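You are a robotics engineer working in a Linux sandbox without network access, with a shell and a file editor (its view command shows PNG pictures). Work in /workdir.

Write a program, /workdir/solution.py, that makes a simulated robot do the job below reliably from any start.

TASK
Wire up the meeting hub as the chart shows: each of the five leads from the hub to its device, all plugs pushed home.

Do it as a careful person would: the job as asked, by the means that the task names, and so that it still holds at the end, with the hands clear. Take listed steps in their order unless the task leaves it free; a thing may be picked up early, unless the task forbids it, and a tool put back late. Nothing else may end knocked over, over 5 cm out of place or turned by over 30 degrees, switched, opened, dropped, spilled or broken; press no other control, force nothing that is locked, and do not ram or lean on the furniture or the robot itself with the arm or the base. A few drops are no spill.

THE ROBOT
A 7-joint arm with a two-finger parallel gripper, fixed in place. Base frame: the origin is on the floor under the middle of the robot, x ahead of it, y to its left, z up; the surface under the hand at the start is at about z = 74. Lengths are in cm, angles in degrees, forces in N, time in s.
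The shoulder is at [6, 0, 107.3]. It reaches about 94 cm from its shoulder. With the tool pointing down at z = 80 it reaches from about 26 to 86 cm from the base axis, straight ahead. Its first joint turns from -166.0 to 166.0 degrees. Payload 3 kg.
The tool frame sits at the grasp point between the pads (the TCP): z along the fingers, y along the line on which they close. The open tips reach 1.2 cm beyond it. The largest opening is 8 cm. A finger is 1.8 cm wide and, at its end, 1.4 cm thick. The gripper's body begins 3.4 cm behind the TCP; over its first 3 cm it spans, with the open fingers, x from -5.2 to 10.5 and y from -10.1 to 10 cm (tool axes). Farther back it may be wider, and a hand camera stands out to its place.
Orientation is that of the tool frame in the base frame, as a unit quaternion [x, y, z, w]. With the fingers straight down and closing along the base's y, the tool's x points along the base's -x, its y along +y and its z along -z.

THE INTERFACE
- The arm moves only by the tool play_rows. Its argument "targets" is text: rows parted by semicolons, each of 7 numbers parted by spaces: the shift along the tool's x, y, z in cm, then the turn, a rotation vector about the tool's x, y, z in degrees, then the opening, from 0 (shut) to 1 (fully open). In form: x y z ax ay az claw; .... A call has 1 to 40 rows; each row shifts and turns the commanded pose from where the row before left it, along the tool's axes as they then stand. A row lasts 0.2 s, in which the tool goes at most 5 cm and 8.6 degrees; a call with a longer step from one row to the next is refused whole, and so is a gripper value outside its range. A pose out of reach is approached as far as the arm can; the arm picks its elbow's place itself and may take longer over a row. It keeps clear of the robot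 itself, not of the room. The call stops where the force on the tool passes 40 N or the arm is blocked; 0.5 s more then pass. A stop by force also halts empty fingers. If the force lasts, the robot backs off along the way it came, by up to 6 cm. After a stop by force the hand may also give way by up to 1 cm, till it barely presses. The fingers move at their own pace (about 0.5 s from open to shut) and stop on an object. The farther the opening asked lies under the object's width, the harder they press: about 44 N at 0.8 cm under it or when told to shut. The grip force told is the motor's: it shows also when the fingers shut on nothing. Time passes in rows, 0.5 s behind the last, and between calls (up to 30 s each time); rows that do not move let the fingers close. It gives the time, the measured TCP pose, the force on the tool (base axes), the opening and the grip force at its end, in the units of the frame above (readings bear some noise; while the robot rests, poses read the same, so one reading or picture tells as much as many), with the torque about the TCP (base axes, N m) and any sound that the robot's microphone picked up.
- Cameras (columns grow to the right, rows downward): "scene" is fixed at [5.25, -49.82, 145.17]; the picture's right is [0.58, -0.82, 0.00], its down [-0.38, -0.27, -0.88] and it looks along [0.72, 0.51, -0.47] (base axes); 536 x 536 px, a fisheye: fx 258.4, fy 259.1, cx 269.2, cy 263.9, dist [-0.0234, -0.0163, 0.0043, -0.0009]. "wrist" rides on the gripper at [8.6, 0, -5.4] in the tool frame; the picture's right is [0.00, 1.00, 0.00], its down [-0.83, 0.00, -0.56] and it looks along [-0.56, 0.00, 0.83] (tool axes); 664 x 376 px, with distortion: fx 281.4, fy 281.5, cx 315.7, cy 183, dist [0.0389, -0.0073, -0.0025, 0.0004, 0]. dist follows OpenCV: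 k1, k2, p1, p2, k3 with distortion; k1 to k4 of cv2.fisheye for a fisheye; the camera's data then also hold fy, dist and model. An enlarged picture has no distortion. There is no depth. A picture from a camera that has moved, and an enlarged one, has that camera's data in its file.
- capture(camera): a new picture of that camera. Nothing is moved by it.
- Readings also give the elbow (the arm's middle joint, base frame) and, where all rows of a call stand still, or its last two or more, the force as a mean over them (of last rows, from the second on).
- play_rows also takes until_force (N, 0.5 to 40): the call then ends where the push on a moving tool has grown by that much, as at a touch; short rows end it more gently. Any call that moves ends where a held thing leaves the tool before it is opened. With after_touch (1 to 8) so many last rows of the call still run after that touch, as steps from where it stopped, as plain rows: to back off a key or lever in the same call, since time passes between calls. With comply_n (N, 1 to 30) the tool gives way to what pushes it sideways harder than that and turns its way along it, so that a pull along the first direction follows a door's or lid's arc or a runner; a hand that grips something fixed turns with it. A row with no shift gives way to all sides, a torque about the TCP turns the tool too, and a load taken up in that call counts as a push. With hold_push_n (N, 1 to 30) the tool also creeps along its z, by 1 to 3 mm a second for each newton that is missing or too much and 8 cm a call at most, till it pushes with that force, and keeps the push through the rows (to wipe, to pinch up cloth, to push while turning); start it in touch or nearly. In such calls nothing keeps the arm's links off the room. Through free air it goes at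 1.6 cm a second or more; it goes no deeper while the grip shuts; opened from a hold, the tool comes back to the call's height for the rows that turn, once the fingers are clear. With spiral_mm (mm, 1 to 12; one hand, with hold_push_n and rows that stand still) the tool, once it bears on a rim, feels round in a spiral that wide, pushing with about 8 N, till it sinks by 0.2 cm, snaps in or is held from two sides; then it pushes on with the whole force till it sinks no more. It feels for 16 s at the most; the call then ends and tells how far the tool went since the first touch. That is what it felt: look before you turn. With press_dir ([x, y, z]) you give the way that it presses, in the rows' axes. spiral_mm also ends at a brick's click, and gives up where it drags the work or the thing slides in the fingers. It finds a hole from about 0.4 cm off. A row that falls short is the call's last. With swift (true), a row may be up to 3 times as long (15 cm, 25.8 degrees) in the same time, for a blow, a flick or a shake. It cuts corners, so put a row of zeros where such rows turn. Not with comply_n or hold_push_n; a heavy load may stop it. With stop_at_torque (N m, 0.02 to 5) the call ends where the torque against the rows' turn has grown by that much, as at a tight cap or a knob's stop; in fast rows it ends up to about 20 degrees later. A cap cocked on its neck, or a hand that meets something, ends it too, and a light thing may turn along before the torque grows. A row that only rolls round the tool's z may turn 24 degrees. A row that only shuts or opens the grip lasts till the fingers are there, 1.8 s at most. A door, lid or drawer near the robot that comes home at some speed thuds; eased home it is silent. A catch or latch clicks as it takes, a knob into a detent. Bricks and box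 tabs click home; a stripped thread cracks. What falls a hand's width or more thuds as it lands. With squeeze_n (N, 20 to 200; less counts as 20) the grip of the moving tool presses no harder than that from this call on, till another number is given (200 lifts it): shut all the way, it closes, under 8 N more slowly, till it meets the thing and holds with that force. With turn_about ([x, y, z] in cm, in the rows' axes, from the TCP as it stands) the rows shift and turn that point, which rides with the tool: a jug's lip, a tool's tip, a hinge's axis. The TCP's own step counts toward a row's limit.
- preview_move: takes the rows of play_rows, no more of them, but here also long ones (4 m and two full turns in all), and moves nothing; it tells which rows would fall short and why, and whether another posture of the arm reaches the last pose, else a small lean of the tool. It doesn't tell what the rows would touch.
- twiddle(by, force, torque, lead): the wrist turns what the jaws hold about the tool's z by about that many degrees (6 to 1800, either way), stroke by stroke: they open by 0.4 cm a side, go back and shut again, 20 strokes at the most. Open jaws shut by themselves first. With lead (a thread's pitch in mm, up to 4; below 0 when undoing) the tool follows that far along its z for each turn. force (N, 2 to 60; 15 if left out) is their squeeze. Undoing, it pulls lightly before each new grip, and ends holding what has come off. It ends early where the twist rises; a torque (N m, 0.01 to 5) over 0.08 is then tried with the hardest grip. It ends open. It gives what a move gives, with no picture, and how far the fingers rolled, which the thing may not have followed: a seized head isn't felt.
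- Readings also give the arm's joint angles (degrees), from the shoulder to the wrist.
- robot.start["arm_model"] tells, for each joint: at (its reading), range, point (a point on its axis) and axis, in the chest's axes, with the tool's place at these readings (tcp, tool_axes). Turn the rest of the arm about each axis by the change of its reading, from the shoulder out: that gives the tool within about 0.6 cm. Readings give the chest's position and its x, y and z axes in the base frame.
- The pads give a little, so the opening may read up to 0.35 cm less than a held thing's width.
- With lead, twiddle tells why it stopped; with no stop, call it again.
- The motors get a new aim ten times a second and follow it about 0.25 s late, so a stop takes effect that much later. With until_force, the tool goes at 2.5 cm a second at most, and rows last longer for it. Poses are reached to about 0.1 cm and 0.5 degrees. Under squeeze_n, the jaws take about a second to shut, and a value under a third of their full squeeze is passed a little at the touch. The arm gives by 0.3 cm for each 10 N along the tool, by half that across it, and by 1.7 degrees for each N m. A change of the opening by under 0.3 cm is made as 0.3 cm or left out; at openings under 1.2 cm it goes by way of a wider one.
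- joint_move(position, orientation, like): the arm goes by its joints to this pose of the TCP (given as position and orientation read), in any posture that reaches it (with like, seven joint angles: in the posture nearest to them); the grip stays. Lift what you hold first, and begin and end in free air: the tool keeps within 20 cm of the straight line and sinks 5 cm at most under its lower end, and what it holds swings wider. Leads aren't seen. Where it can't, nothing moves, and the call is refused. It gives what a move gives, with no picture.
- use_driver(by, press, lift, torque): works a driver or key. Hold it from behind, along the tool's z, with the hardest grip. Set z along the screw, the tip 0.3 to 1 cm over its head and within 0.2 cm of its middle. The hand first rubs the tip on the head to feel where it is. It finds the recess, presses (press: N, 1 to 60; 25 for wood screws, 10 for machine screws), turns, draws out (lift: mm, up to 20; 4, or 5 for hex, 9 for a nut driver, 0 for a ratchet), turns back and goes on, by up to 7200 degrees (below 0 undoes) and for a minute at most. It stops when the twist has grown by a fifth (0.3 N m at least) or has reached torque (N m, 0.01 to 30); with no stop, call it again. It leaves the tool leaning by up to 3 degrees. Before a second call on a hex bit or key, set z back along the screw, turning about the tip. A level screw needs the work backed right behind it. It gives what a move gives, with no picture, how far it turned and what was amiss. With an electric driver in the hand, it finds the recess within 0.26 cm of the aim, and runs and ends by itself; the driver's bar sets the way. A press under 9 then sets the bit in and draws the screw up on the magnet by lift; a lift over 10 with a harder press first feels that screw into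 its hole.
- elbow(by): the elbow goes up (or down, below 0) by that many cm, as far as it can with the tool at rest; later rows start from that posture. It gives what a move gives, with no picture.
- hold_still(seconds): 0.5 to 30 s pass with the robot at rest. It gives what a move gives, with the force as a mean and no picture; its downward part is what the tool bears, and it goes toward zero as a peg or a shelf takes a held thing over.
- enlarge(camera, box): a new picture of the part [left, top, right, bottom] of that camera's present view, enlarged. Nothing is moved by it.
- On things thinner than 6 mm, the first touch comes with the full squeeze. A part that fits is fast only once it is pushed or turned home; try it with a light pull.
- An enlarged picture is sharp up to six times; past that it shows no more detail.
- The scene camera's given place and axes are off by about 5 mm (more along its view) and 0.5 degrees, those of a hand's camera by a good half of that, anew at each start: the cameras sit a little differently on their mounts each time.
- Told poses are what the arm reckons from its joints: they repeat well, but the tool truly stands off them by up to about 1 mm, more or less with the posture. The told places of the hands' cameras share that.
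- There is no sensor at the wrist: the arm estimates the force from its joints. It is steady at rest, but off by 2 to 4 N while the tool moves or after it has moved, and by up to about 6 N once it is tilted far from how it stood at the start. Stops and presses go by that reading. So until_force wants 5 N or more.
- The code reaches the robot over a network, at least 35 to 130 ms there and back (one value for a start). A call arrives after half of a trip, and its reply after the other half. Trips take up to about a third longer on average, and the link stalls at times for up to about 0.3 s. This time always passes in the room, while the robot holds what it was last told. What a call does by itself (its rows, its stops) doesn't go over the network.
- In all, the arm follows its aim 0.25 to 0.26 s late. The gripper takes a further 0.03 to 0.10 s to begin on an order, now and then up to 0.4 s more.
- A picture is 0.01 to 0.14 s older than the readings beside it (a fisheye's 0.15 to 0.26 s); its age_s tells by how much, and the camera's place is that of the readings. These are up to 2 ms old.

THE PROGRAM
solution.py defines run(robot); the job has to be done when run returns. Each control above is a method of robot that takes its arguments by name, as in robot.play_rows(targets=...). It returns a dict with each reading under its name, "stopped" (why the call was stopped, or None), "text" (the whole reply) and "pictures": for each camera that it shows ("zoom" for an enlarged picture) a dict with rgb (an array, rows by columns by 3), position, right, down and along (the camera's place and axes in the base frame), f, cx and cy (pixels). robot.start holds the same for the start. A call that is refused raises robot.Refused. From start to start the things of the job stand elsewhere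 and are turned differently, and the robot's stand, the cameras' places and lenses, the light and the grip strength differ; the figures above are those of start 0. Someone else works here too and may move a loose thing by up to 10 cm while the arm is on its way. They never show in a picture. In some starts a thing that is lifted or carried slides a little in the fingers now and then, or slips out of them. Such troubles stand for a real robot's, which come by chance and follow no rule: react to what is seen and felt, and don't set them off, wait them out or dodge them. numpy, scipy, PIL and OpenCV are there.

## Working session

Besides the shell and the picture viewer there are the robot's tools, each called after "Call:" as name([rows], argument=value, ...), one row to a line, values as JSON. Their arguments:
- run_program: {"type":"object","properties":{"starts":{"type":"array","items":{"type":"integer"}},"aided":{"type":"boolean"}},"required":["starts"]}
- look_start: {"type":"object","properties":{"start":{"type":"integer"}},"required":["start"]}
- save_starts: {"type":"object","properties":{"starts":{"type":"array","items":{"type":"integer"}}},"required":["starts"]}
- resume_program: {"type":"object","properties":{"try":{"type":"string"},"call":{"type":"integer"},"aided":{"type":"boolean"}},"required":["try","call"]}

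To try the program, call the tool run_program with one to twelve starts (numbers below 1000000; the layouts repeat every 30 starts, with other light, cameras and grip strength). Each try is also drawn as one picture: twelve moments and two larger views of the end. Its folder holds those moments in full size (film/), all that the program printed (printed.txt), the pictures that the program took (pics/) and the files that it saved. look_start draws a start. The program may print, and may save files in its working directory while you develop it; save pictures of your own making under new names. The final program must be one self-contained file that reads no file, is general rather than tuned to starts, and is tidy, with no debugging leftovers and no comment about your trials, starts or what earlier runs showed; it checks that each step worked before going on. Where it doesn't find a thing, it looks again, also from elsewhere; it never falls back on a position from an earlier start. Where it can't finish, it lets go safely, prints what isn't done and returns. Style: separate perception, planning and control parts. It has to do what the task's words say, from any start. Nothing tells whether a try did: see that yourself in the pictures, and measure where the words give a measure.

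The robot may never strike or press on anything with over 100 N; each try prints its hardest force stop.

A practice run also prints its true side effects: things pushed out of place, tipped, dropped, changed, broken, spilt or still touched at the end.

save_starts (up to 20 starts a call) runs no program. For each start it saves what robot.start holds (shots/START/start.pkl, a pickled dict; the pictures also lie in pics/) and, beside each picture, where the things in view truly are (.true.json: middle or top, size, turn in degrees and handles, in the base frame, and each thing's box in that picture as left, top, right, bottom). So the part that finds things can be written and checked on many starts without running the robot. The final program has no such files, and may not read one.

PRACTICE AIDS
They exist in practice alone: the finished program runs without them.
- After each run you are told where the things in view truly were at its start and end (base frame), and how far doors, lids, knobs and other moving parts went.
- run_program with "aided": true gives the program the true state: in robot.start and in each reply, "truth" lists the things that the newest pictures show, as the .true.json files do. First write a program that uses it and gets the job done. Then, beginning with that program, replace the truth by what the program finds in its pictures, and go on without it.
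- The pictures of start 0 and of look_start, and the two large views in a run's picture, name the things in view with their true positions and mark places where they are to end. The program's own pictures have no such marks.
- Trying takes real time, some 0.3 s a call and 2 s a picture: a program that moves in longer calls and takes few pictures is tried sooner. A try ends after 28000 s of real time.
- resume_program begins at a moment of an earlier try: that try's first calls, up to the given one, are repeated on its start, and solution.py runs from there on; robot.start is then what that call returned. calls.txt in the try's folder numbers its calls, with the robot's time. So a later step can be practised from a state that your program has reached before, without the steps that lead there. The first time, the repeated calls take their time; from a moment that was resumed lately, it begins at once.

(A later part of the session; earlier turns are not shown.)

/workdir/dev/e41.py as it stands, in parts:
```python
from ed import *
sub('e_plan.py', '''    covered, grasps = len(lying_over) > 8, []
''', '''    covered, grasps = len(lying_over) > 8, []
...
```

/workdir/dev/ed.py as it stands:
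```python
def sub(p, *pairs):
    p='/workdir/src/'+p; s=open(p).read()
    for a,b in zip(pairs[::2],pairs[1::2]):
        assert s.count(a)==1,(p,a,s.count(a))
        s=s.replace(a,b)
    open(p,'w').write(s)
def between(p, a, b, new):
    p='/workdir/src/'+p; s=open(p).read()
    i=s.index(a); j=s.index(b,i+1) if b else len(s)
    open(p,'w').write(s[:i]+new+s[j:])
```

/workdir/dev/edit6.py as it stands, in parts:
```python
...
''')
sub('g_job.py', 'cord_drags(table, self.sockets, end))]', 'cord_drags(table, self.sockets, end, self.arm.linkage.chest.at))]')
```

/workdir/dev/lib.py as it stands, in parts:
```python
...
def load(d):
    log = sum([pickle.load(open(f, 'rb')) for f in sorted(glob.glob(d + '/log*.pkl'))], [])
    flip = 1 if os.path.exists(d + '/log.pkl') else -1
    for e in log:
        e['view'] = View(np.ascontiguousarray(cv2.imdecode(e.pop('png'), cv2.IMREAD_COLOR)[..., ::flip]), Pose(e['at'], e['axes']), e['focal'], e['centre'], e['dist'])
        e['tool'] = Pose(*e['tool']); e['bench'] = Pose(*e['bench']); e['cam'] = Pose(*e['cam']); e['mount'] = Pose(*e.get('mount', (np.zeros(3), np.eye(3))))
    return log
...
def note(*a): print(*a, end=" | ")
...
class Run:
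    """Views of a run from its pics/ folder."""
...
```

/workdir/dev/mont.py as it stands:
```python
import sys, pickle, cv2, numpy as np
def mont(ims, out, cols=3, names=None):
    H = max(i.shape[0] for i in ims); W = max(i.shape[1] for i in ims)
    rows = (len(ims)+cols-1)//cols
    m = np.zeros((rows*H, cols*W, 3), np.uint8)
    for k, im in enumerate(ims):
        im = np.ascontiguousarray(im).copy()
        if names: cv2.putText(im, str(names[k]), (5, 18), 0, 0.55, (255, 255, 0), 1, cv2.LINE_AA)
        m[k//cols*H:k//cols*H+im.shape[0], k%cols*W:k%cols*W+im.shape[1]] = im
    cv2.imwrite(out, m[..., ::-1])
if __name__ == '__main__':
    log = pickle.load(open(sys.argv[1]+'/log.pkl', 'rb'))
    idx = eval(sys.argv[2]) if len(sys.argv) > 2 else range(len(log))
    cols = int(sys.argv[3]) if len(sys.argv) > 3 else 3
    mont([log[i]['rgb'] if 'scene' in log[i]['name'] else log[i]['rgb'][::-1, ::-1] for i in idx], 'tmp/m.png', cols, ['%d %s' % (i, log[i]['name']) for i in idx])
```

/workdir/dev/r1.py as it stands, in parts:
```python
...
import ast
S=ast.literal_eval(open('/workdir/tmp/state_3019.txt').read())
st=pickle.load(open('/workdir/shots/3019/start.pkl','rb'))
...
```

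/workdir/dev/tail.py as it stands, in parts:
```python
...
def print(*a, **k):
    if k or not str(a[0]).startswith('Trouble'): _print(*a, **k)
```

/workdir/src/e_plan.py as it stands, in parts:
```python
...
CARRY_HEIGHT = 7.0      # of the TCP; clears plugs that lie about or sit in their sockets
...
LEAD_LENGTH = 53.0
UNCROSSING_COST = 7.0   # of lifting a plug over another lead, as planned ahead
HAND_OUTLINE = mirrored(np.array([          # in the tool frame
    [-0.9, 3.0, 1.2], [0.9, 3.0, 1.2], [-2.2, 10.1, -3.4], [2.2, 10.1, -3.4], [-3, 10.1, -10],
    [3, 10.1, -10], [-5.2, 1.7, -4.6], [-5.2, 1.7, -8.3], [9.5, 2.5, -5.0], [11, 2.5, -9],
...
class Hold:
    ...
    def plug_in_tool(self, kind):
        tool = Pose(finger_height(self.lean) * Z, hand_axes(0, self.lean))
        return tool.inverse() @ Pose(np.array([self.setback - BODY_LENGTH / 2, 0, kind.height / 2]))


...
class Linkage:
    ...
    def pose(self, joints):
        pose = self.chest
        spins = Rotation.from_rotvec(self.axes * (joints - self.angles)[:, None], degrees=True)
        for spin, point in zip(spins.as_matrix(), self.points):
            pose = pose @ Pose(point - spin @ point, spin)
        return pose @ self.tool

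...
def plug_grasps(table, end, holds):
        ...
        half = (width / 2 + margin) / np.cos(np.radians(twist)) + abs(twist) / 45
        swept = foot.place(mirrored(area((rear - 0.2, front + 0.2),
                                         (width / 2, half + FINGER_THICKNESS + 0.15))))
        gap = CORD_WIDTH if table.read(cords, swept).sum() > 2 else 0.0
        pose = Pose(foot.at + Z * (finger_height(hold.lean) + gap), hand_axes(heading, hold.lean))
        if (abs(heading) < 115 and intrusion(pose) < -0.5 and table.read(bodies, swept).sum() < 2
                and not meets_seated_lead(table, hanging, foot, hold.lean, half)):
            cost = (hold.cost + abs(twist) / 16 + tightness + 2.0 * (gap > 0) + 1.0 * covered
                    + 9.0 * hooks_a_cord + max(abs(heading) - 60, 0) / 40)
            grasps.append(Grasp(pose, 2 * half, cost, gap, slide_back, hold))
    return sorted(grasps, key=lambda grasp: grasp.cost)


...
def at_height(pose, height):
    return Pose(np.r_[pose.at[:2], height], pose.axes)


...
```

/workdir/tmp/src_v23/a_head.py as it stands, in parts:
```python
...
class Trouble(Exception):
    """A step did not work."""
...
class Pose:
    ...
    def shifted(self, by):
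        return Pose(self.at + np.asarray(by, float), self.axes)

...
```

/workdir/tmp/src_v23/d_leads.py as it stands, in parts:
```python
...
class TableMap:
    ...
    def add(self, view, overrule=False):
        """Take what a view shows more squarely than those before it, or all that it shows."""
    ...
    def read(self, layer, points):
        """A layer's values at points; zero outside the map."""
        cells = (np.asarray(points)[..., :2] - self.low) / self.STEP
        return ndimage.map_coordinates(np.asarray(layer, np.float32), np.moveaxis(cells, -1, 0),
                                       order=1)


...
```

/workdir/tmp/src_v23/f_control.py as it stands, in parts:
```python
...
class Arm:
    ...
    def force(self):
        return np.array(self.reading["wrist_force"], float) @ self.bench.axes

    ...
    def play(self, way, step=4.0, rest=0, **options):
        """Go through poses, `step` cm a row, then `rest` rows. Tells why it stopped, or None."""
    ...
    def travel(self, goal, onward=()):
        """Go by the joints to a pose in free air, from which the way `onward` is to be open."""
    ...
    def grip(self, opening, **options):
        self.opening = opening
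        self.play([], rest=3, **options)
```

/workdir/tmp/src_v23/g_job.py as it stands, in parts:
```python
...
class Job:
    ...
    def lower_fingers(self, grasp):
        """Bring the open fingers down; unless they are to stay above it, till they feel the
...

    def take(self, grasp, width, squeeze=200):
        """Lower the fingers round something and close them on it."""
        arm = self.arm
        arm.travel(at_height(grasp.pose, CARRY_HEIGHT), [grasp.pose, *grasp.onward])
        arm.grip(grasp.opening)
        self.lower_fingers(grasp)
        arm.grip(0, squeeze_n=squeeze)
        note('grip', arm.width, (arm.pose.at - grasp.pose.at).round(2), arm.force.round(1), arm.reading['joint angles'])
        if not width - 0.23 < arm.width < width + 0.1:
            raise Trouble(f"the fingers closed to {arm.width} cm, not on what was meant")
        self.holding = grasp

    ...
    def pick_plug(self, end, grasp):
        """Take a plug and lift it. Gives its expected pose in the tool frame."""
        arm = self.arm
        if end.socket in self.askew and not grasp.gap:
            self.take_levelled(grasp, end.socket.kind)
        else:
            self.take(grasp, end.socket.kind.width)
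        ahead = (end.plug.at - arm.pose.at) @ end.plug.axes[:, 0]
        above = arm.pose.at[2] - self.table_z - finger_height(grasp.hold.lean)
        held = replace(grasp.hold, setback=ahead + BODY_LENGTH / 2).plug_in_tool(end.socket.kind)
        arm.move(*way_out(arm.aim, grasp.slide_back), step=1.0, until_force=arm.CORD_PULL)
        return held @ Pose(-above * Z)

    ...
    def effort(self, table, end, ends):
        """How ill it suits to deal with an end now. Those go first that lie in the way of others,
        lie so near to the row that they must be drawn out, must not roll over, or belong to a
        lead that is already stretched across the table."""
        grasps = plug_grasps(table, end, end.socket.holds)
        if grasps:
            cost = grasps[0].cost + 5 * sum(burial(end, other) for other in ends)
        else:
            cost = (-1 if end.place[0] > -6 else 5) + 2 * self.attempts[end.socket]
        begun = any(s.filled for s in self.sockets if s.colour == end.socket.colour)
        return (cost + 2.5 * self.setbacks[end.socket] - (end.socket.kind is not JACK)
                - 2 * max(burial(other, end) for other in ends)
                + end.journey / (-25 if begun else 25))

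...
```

View /workdir/tmp/m.png

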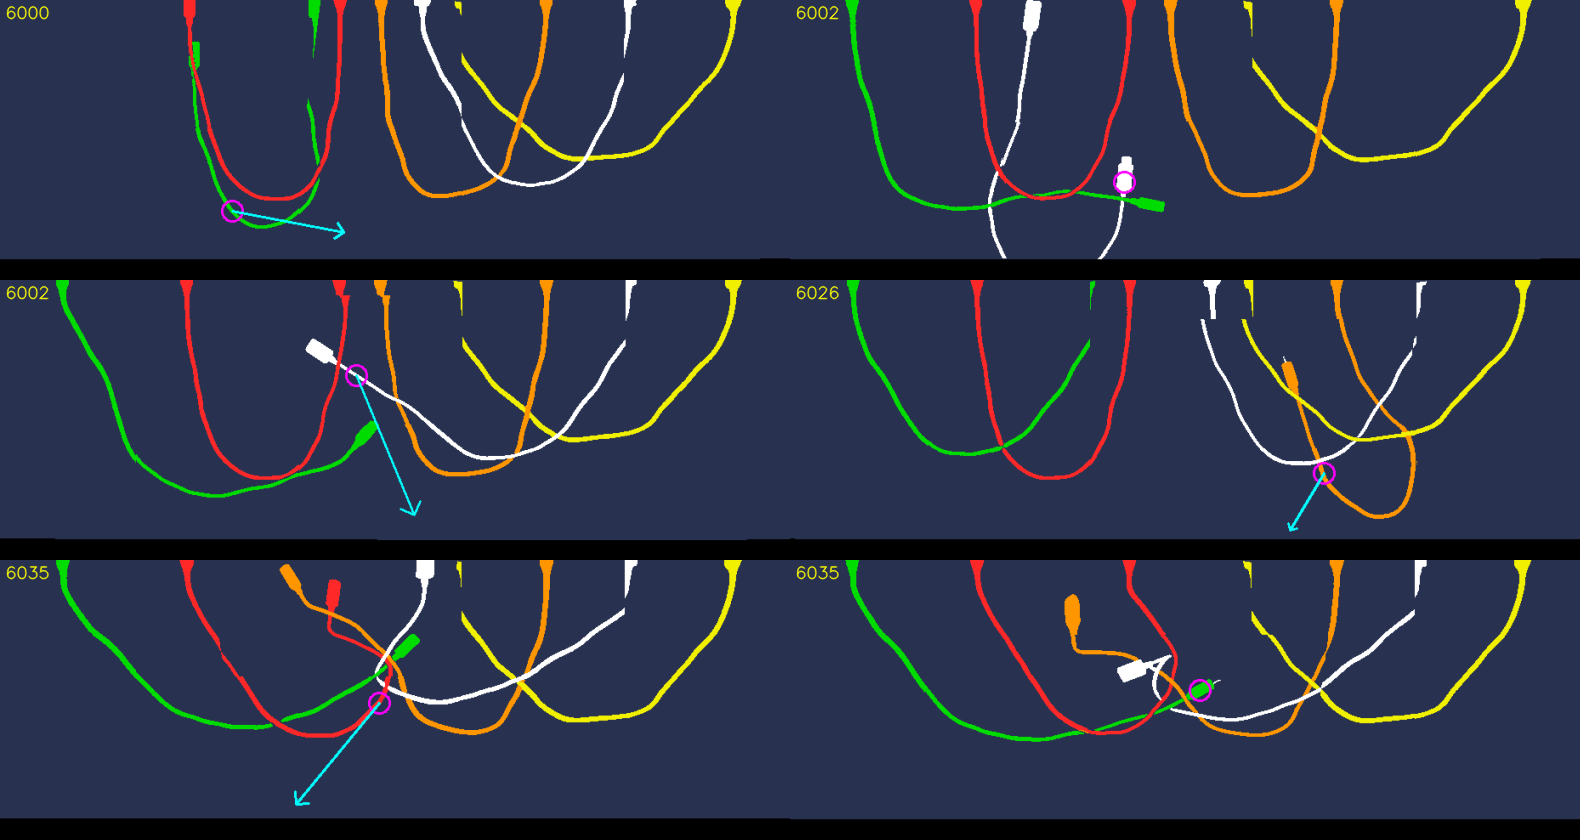

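```bash
cd /workdir/dev; cat > e42.py <<'EOF'
from ed import *
sub('e_plan.py', '9.0 * hooks_a_cord', 'HOOKING_COST * hooks_a_cord',
 '''UNCROSSING_COST = 7.0   # of lifting a plug over another lead, as planned ahead
''', '''UNCROSSING_COST = 7.0   # of lifting a plug over another lead, as planned ahead
HOOKING_COST = 9.0      # of taking a plug ahead of a cord that lies over it and would come along
''')
sub('g_job.py', '''        if grasps:
            cost = grasps[0].cost + 5 *''', '''        if grasps and grasps[0].cost < HOOKING_COST:
            cost = grasps[0].cost + 5 *''')
between('g_job.py', '    def take(self, grasp', '        ahead = (end.plug.at', '''    def close_fingers(self, grasp, squeeze=200):
        """Lower the fingers round something and close them on it."""
        arm = self.arm
        arm.travel(at_height(grasp.pose, CARRY_HEIGHT), [grasp.pose, *grasp.onward])
        arm.grip(grasp.opening)
        self.lower_fingers(grasp)
        arm.grip(0, squeeze_n=squeeze)
        note('grip', arm.width, (arm.pose.at - grasp.pose.at).round(2), arm.force.round(1), arm.reading['joint angles'])

    def press_flat(self, grasp, kind):
        """Close the fingers on a plug that a bent cord may tip up or roll onto an edge: hold it
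        lightly with the fingers off the table, and press it flat before they close hard."""
        arm, gap = self.arm, 0.53 * kind.height
        self.close_fingers(replace(grasp, pose=grasp.pose.shifted(gap * Z), gap=gap), squeeze=20)
        arm.play([arm.aim.shifted(-(gap + 0.6) * Z)], step=0.08, until_force=14)
        note('level', (arm.pose.at - grasp.pose.at).round(2), arm.force.round(1), round(self.table_z, 2), arm.width)
        arm.play([at_height(arm.aim, arm.pose.at[2])], rest=3, squeeze_n=200)

    def confirm_grip(self, grasp, width):
        if not width - 0.23 < self.arm.width < width + 0.1:
            raise Trouble(f"the fingers closed to {self.arm.width} cm, not on what was meant")
        self.holding = grasp

    def take(self, grasp, width, squeeze=200):
        self.close_fingers(grasp, squeeze)
        self.confirm_grip(grasp, width)

    def pick_plug(self, end, grasp):
        """Take a plug and lift it. Gives its expected pose in the tool frame."""
        arm, kind = self.arm, end.socket.kind
        if end.socket in self.askew and not grasp.gap:
            self.press_flat(grasp, kind)
        else:
            self.close_fingers(grasp)
        if arm.width >= kind.width + 0.1:
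            self.askew.add(end.socket)
        self.confirm_grip(grasp, kind.width)
''')
sub('g_job.py', '.plug_in_tool(end.socket.kind)', '.plug_in_tool(kind)')
EOF
python e42.py; cat fake.py; cat stub.sh ../build.sh 2>/dev/null; ls; sed -n 580,597p ../runs/031_start6035/calls.txt | cut -c1-140
```

```text
# fake.py start : replays learn_wiring on a run's pictures; writes tmp/state_START.txt
from lib import *
d=rundir(sys.argv[1]); n=int(sys.argv[1])
files=sorted(glob.glob(d+'/pics/*.png'),key=lambda f:(int(os.path.basename(f).split('_')[0]),f))
def pic(f):
    p=json.load(open(f[:-3]+'json')); p['rgb']=np.ascontiguousarray(cv2.imread(f)[...,::-1]); return p
st=pickle.load(open('/workdir/shots/%d/start.pkl'%n,'rb'))
class R:
    start=st; it=iter(files[2:]); now=dict(st)
    class Refused(Exception): pass
    def joint_move(s,position,orientation,like):
        s.now=dict(s.now,position=position,orientation=orientation,stopped=None,text='',**{'joint angles':like}); return s.now
    def capture(s,camera): return dict(s.now,pictures={'wrist':pic(next(s.it))})
    def enlarge(s,camera,box): return dict(s.now,pictures={'zoom':pic(next(s.it))})
j=Job(R()); j.learn_wiring()
a=j.arm
state=dict(bench=(a.bench.at.tolist(),a.bench.axes.tolist()),mount=(a.mount.at.tolist(),a.mount.axes.tolist()),
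  sockets=[(s.plate.at.tolist(),s.colour,bool(s.on_hub)) for s in j.sockets],model={k:np.asarray(v).tolist() for k,v in st['arm_model'].items()})
open('/workdir/tmp/state_%d.txt'%n,'w').write(repr(state)); print(); print(state['sockets'])
#!/bin/sh
# stub.sh start "python lines run on job before wire_up"
cd /workdir && ./build.sh "
Job.MOST_ROUNDS = ${3:-4}
_S = $(cat tmp/state_$1.txt)
def _run(robot):
    robot.start = dict(robot.start, arm_model=_S['model'])
    job = Job(robot); a = job.arm
    a.move_bench(a.bench.inverse() @ Pose(*map(np.array, _S['bench']))); a.mount = Pose(*map(np.array, _S['mount']))
    job.sockets = [Socket(Pose(np.array(p)), LEADS[c], None, h, c, True) for p, c, h in _S['sockets']]
    $2
    job.wire_up(); job.stand_clear()
    print([str(s) for s in job.sockets if not s.filled])
"
#!/bin/sh
cd /workdir && cat src/*.py dev/tail.py > solution.py && echo "$1" >> solution.py && python -m py_compile solution.py && rm -rf __pycache__
ba0.py
base.py
c1.py
c2.py
cache.py
d1.py
d2.py
e1.py
e2.py
e3.py
e4.py
e40.py
e41.py
e42.py
e5.py
ed.py
edit1.py
edit2.py
edit3.py
edit4.py
edit5.py
edit6.py
ends.py
fake.py
final.py
first.py
geo.py
held.py
k1.py
k2.py
k3.py
k4.py
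k5.py
k6.py
k7.py
last.py
last2.py
lib.py
m1.py
m2.py
mont.py
pics.py
pm.py
r1.py
r2.py
rep.py
show.py
stub.sh
summ.py
t1.py
t10.py
t11.py
t12.py
t13.py
t2.py
t20.py
t21.py
t3.py
t30.py
t31.py
t32.py
t33.py
t4.py
t5.py
t6.py
t7.py
t8.py
t9.py
tail.py
v1.py
v2.py
w1.py
w2.py
x_roll.py
z1.py
z2.py
580 928.3 s joint_move
581 928.4 s capture
582 930.2 s joint_move
583 930.3 s capture
584 933.4 s joint_move
585 935.3 s joint_move
586 935.4 s enlarge
587 937.2 s joint_move
588 939.2 s joint_move
589 940.3 s joint_move
590 941.8 s joint_move
591 942.8 s joint_move
592 944.2 s play_rows
593 947.2 s play_rows
594 949.4 s play_rows
595 950.8 s play_rows
596 952.0 s play_rows
597 963.4 s play_rows
```

```bash
cd /workdir/dev; python - <<'EOF'
from lib import *
r=Run('6035'); st=pickle.load(open('/workdir/shots/5/start.pkl','rb'))
so=r.sockets(586)
print(open('/workdir/tmp/state_3019.txt').read().split("'sockets'")[1][:900])
state=dict(bench=(r.bench.at.tolist(),r.bench.axes.tolist()),mount=(r.mount.at.tolist(),r.mount.axes.tolist()),
  sockets=[(s.plate.at.tolist(),s.colour,bool(s.on_hub)) for s in so],model={k:np.asarray(v).tolist() for k,v in st['arm_model'].items()})
open('/workdir/tmp/state_6035.txt','w').write(repr(state))
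EOF
./stub.sh 6035 "
    for s, f in zip(job.sockets, '1100011111'): s.filled = f == '1'
    job.askew.add(job.sockets[3])" 2; tail -5 tail.py
```

```text
: [([0.010039568284597865, 40.59079945650892, 3.1931848058022805], 'green', False), ([-0.0037685599315965368, 25.58016681305641, 3.2127775193022843], 'red', False), ([-0.018131745125903, 11.876158711960306, 3.2110255300460113], 'green', True), ([-0.041646993715605304, 7.445773942600793, 3.201791512364678], 'red', True), ([0.025826556562257345, 3.0819990236575783, 3.1867718841091284], 'orange', True), ([0.05225000417899695, -1.333963638748697, 3.182746744030135], 'white', True), ([-0.0181210022378536, -5.712128079797575, 3.1903080416752303], 'yellow', True), ([0.0035411468189311445, -16.432825447070087, 3.1923924118388394], 'orange', False), ([-0.01975872440595072, -26.925069684176986, 3.2069689771178194], 'white', False), ([0.009769749572125716, -38.170911097990675, 3.222032573713601], 'yellow', False)], 'model': {'at': [-17.39, -26.14, -5.52, 146.56, -2.8, 59.48, -20.9], 'range': [[-164
    finally:
        note('wall', round(_time.time() - t0), 'cpu', round(_time.process_time()))
_print = print
def print(*a, **k):
    if k or not str(a[0]).startswith('Trouble'): _print(*a, **k)
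```

Call:
resume_program(try="031_start6035", call=583)

```text
start 6035: the program ran to its end; ended at 1054 s after 79 calls; force stops 0; side effects: none; picture: runs/032_start6035/film.png
truly, at the start (base frame, cm): green lead middle [44.6, 39.6, 74.4]; green plug middle [59.8, 42.8, 74.6], turned -96.0 degrees; green plug middle [57.3, 32.2, 74.6], turned -98.0 degrees; red lead middle [31.3, 46.5, 74.0]; red plug middle [42.5, 56.3, 74.6], turned -69.0 degrees; red plug middle [46.6, 46.1, 74.6], turned -72.0 degrees; orange lead middle [41.2, 0.1, 74.3]; orange plug middle [51.3, 11.4, 74.6], turned -63.0 degrees; orange plug middle [56.3, 1.6, 74.6], turned -63.0 degrees; white lead middle [40.2, 28.6, 74.3]; white plug middle [54.2, 27.9, 74.5], turned -120.0 degrees; white plug middle [51.1, 17.3, 74.5], turned -114.0 degrees; yellow lead middle [38.4, -16.1, 74.3]; yellow plug middle [51.4, -8.4, 74.6], turned -81.0 degrees; yellow plug middle [53.1, -19.2, 74.6], turned -81.0 degrees
truly, at the end (base frame, cm): green lead middle [48.7, 38.7, 74.8]; green plug middle [61.9, 57.5, 77.2], turned -90.0 degrees; green plug middle [52.5, 15.6, 74.6], turned -130.0 degrees; red lead middle [50.2, 29.0, 75.4]; red plug middle [61.9, 42.5, 77.2], turned -90.0 degrees; red plug middle [61.9, 24.4, 77.1], turned -90.0 degrees; orange lead middle [50.3, 11.9, 75.4]; orange plug middle [61.4, 28.4, 75.6], turned -55.0 degrees; orange plug middle [61.9, 0.5, 77.2], turned -90.0 degrees; white lead middle [50.7, 6.8, 75.6]; white plug middle [61.6, 15.6, 77.2], turned -92.0 degrees; white plug middle [61.6, -10.0, 77.2], turned -91.0 degrees; yellow lead middle [50.2, -5.1, 75.4]; yellow plug middle [61.8, 11.2, 77.2], turned -89.0 degrees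; yellow plug middle [61.8, -21.2, 77.2], turned -91.0 degrees; wiring chart middle [87.7, 18.6, 87.3], turned -89.0 degrees
['the green lead at the hub', 'the orange lead at the hub']
```

```bash
cd /workdir; cut -c1-200 runs/032_start6035/notes.txt; grep -n "press_flat\|HOOKING_COST" src/*.py
```

```text
[11 941s] tangle r<o- g<r-+ w<r+ r<w+ g<o- o<w-+- o<y- w<g+ g<w+ y<w+ | gH -0.7 rH 0.2 oH 7.2
[14 945s] END the green lead at the hub [-2.6  3.   0.6] 13 1100011111
[14 945s] step drag_clear 11.5 8.5 open 1.5 gap 0.0 back 0 None [-13.7   6.3   1.2] [-17.5  11.6   1.2] 0
[23 961s] grip 0.32 [ 0.03 -0.03 -0.01] [-0.1  1.2  0.1] [36.5, 29.3, -6.5, 135.9, 11.9, 15.3, 103.6]
[39 984s] tangle r<o- g<r-+ w<r+ r<w+ g<o- o<w-+- o<y- w<g+ y<w+ | rH -1.1 oH 6.5 gH 7.8
[42 989s] END the red lead at the hub [-3.8  9.3  0.6] -14 1100011111
[42 989s] step plug_in 0.8 0.8 open 3.2 gap 0.0 back 1 Hold(lean=15, setback=2.4, cost=0.3) [-4.6  9.5  1.4] None 0
[51 1005s] grip 1.11 [-0.03  0.06 -0.06] [-1.2  0.9  0.3] [41.8, 37.2, -13.8, 124.6, -5.2, 7.0, 43.0]
[52 1008s] level [-0.02  0.07  0.57] [-1.2  0.9 -0.2] -0.05 1.11
[60 1017s] plate [-0.01  0.02 -0.03] [45.7, 27.8, -13.9, 127.8, -8.7, 12.8, 42.0]
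[60 1017s] fit 0.42
[60 1017s] held [ 0.05 -0.    0.06] [ 0.1 -0.2  0.5] 1.11
[63 1026s] in [-0.62  0.   -0.13] [ 2.6  1.8 -1.2] [] [35.0, 33.5, -10.2, 125.3, -7.2, 8.6, 33.7]
[64 1027s] push -3.08 [-6.5  0.6 -0.9] []
[65 1028s] push -2.93 [-15.9  -0.9   2.7] []
[66 1030s] push -2.78 [-22.   -0.6   4.1] []
[67 1031s] push -2.61 [-24.1  -0.1   4.9] []
[68 1032s] push -2.47 [-25.6  -1.1   5.2] []
[69 1033s] push -2.37 [-27.1  -1.5   5.3] []
[70 1034s] push -2.26 [-28.1  -1.7   5.5] []
[71 1035s] push -2.13 [-28.3  -1.9   5.5] []
[72 1036s] push -1.77 [-20.5  -1.1   3.7] ['heard: snap']
[73 1037s] push -1.64 [-25.4  -1.8   6. ] ['heard: snap']
[74 1038s] push -1.57 [-28.5  -1.6   6.5] ['heard: snap']
[79 1054s] wall 204 cpu 7
src/e_plan.py:16:HOOKING_COST = 9.0      # of taking a plug ahead of a cord that lies over it and would come along
src/e_plan.py:332:                    + HOOKING_COST * hooks_a_cord + max(abs(heading) - 60, 0) / 40)
src/g_job.py:218:    def press_flat(self, grasp, kind):
src/g_job.py:240:            self.press_flat(grasp, kind)
src/g_job.py:434:        if grasps and grasps[0].cost < HOOKING_COST:
```

```bash
cd /workdir; cp -r src tmp/src_v24; python dev/final.py; python -m py_compile solution.py; rm -rf __pycache__; cp solution.py tmp/final_v24.py; grep -nE "note\(|open\(|pickle|truth|imwrite|start[0-9]|MOST_ROUNDS" solution.py; sed -n 1,30p solution.py; diff tmp/final_v22.py solution.py
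```

```text
2088 lines
1561:    MOST_ROUNDS = 60
2058:        for _ in range(self.MOST_ROUNDS):
"""Wire up the meeting hub as its chart shows.

Lengths are in cm, angles in degrees, forces in N. Once the row of sockets has been found, all
poses are in the bench frame: x into the sockets (0 on their faces), y to the left, z up from
the table top.

Parts: geometry, perception, planning, control, and the job that ties them together.
"""
from collections import Counter, defaultdict
from contextlib import suppress
from dataclasses import dataclass, field, replace
from functools import partial
from itertools import combinations, product

import cv2
import numpy as np
from scipy import ndimage
from scipy.optimize import least_squares, linear_sum_assignment, minimize
from scipy.spatial import ConvexHull, KDTree
from scipy.spatial.transform import Rotation


@dataclass(frozen=True)
class PlugKind:
    width: float
    height: float
    tip: float          # length of the metal tip
    hole: tuple         # width and height of the socket's hole


778a779
> HOOKING_COST = 9.0      # of taking a plug ahead of a cord that lies over it and would come along
1076c1077
<     slide_back = 5.5 - lying_over.min() if covered else 1.0
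---
>     neck_covered = table.read(others, plug.place(area((-3, -1.5), (0, 0)))).sum() > 2
1082a1084,1085
>         hooks_a_cord = neck_covered or np.sum(lying_over < along + rear) > 8
>         slide_back = 5.5 - lying_over.min() if covered and not hooks_a_cord else 1.0
1092c1095
<                     + max(abs(heading) - 60, 0) / 40)
---
>                     + HOOKING_COST * hooks_a_cord + max(abs(heading) - 60, 0) / 40)
1752c1755
<     def take(self, grasp, width, squeeze=200):
---
>     def close_fingers(self, grasp, squeeze=200):
1759,1761d1761
<         if not width - 0.23 < arm.width < width + 0.1:
<             raise Trouble(f"the fingers closed to {arm.width} cm, not on what was meant")
<         self.holding = grasp
1763,1765c1763,1765
<     def take_levelled(self, grasp, kind):
<         """Take a plug that a bent cord may tip up: hold it lightly with the fingers off the table,
<         and press it flat before they close hard."""
---
>     def press_flat(self, grasp, kind):
>         """Close the fingers on a plug that a bent cord may tip up or roll onto an edge: hold it
>         lightly with the fingers off the table, and press it flat before they close hard."""
1767c1767
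<         self.take(replace(grasp, pose=grasp.pose.shifted(gap * Z), gap=gap), kind.width, squeeze=20)
---
>         self.close_fingers(replace(grasp, pose=grasp.pose.shifted(gap * Z), gap=gap), squeeze=20)
1770a1771,1779
>     def confirm_grip(self, grasp, width):
>         if not width - 0.23 < self.arm.width < width + 0.1:
>             raise Trouble(f"the fingers closed to {self.arm.width} cm, not on what was meant")
>         self.holding = grasp
> 
>     def take(self, grasp, width, squeeze=200):
>         self.close_fingers(grasp, squeeze)
>         self.confirm_grip(grasp, width)
> 
1773c1782
<         arm = self.arm
---
>         arm, kind = self.arm, end.socket.kind
1775c1784
<             self.take_levelled(grasp, end.socket.kind)
---
>             self.press_flat(grasp, kind)
1777c1786,1789
<             self.take(grasp, end.socket.kind.width)
---
>             self.close_fingers(grasp)
>         if arm.width >= kind.width + 0.1:
>             self.askew.add(end.socket)
>         self.confirm_grip(grasp, kind.width)
1780c1792
<         held = replace(grasp.hold, setback=ahead + BODY_LENGTH / 2).plug_in_tool(end.socket.kind)
---
>         held = replace(grasp.hold, setback=ahead + BODY_LENGTH / 2).plug_in_tool(kind)
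1867,1869c1879,1882
<         """Push on in ever smaller steps till the plug snaps in. Tells whether it did."""
<         arm = self.arm
<         for _ in range(9):
---
>         """Push on in ever smaller steps till the plug has snapped in and bears on its stop, which
>         comes a little later. Tells whether it snapped in."""
>         arm, enough = self.arm, 30.0
>         for _ in range(11):
1871c1884,1886
<             if push > 30 or (arm.sounds and push > 12):
---
>             if arm.sounds:
>                 enough = min(enough, max(push + 5, 16))
>             if push > enough:
1957c1972
<         if grasps:
---
>         if grasps and grasps[0].cost < HOOKING_COST:
```

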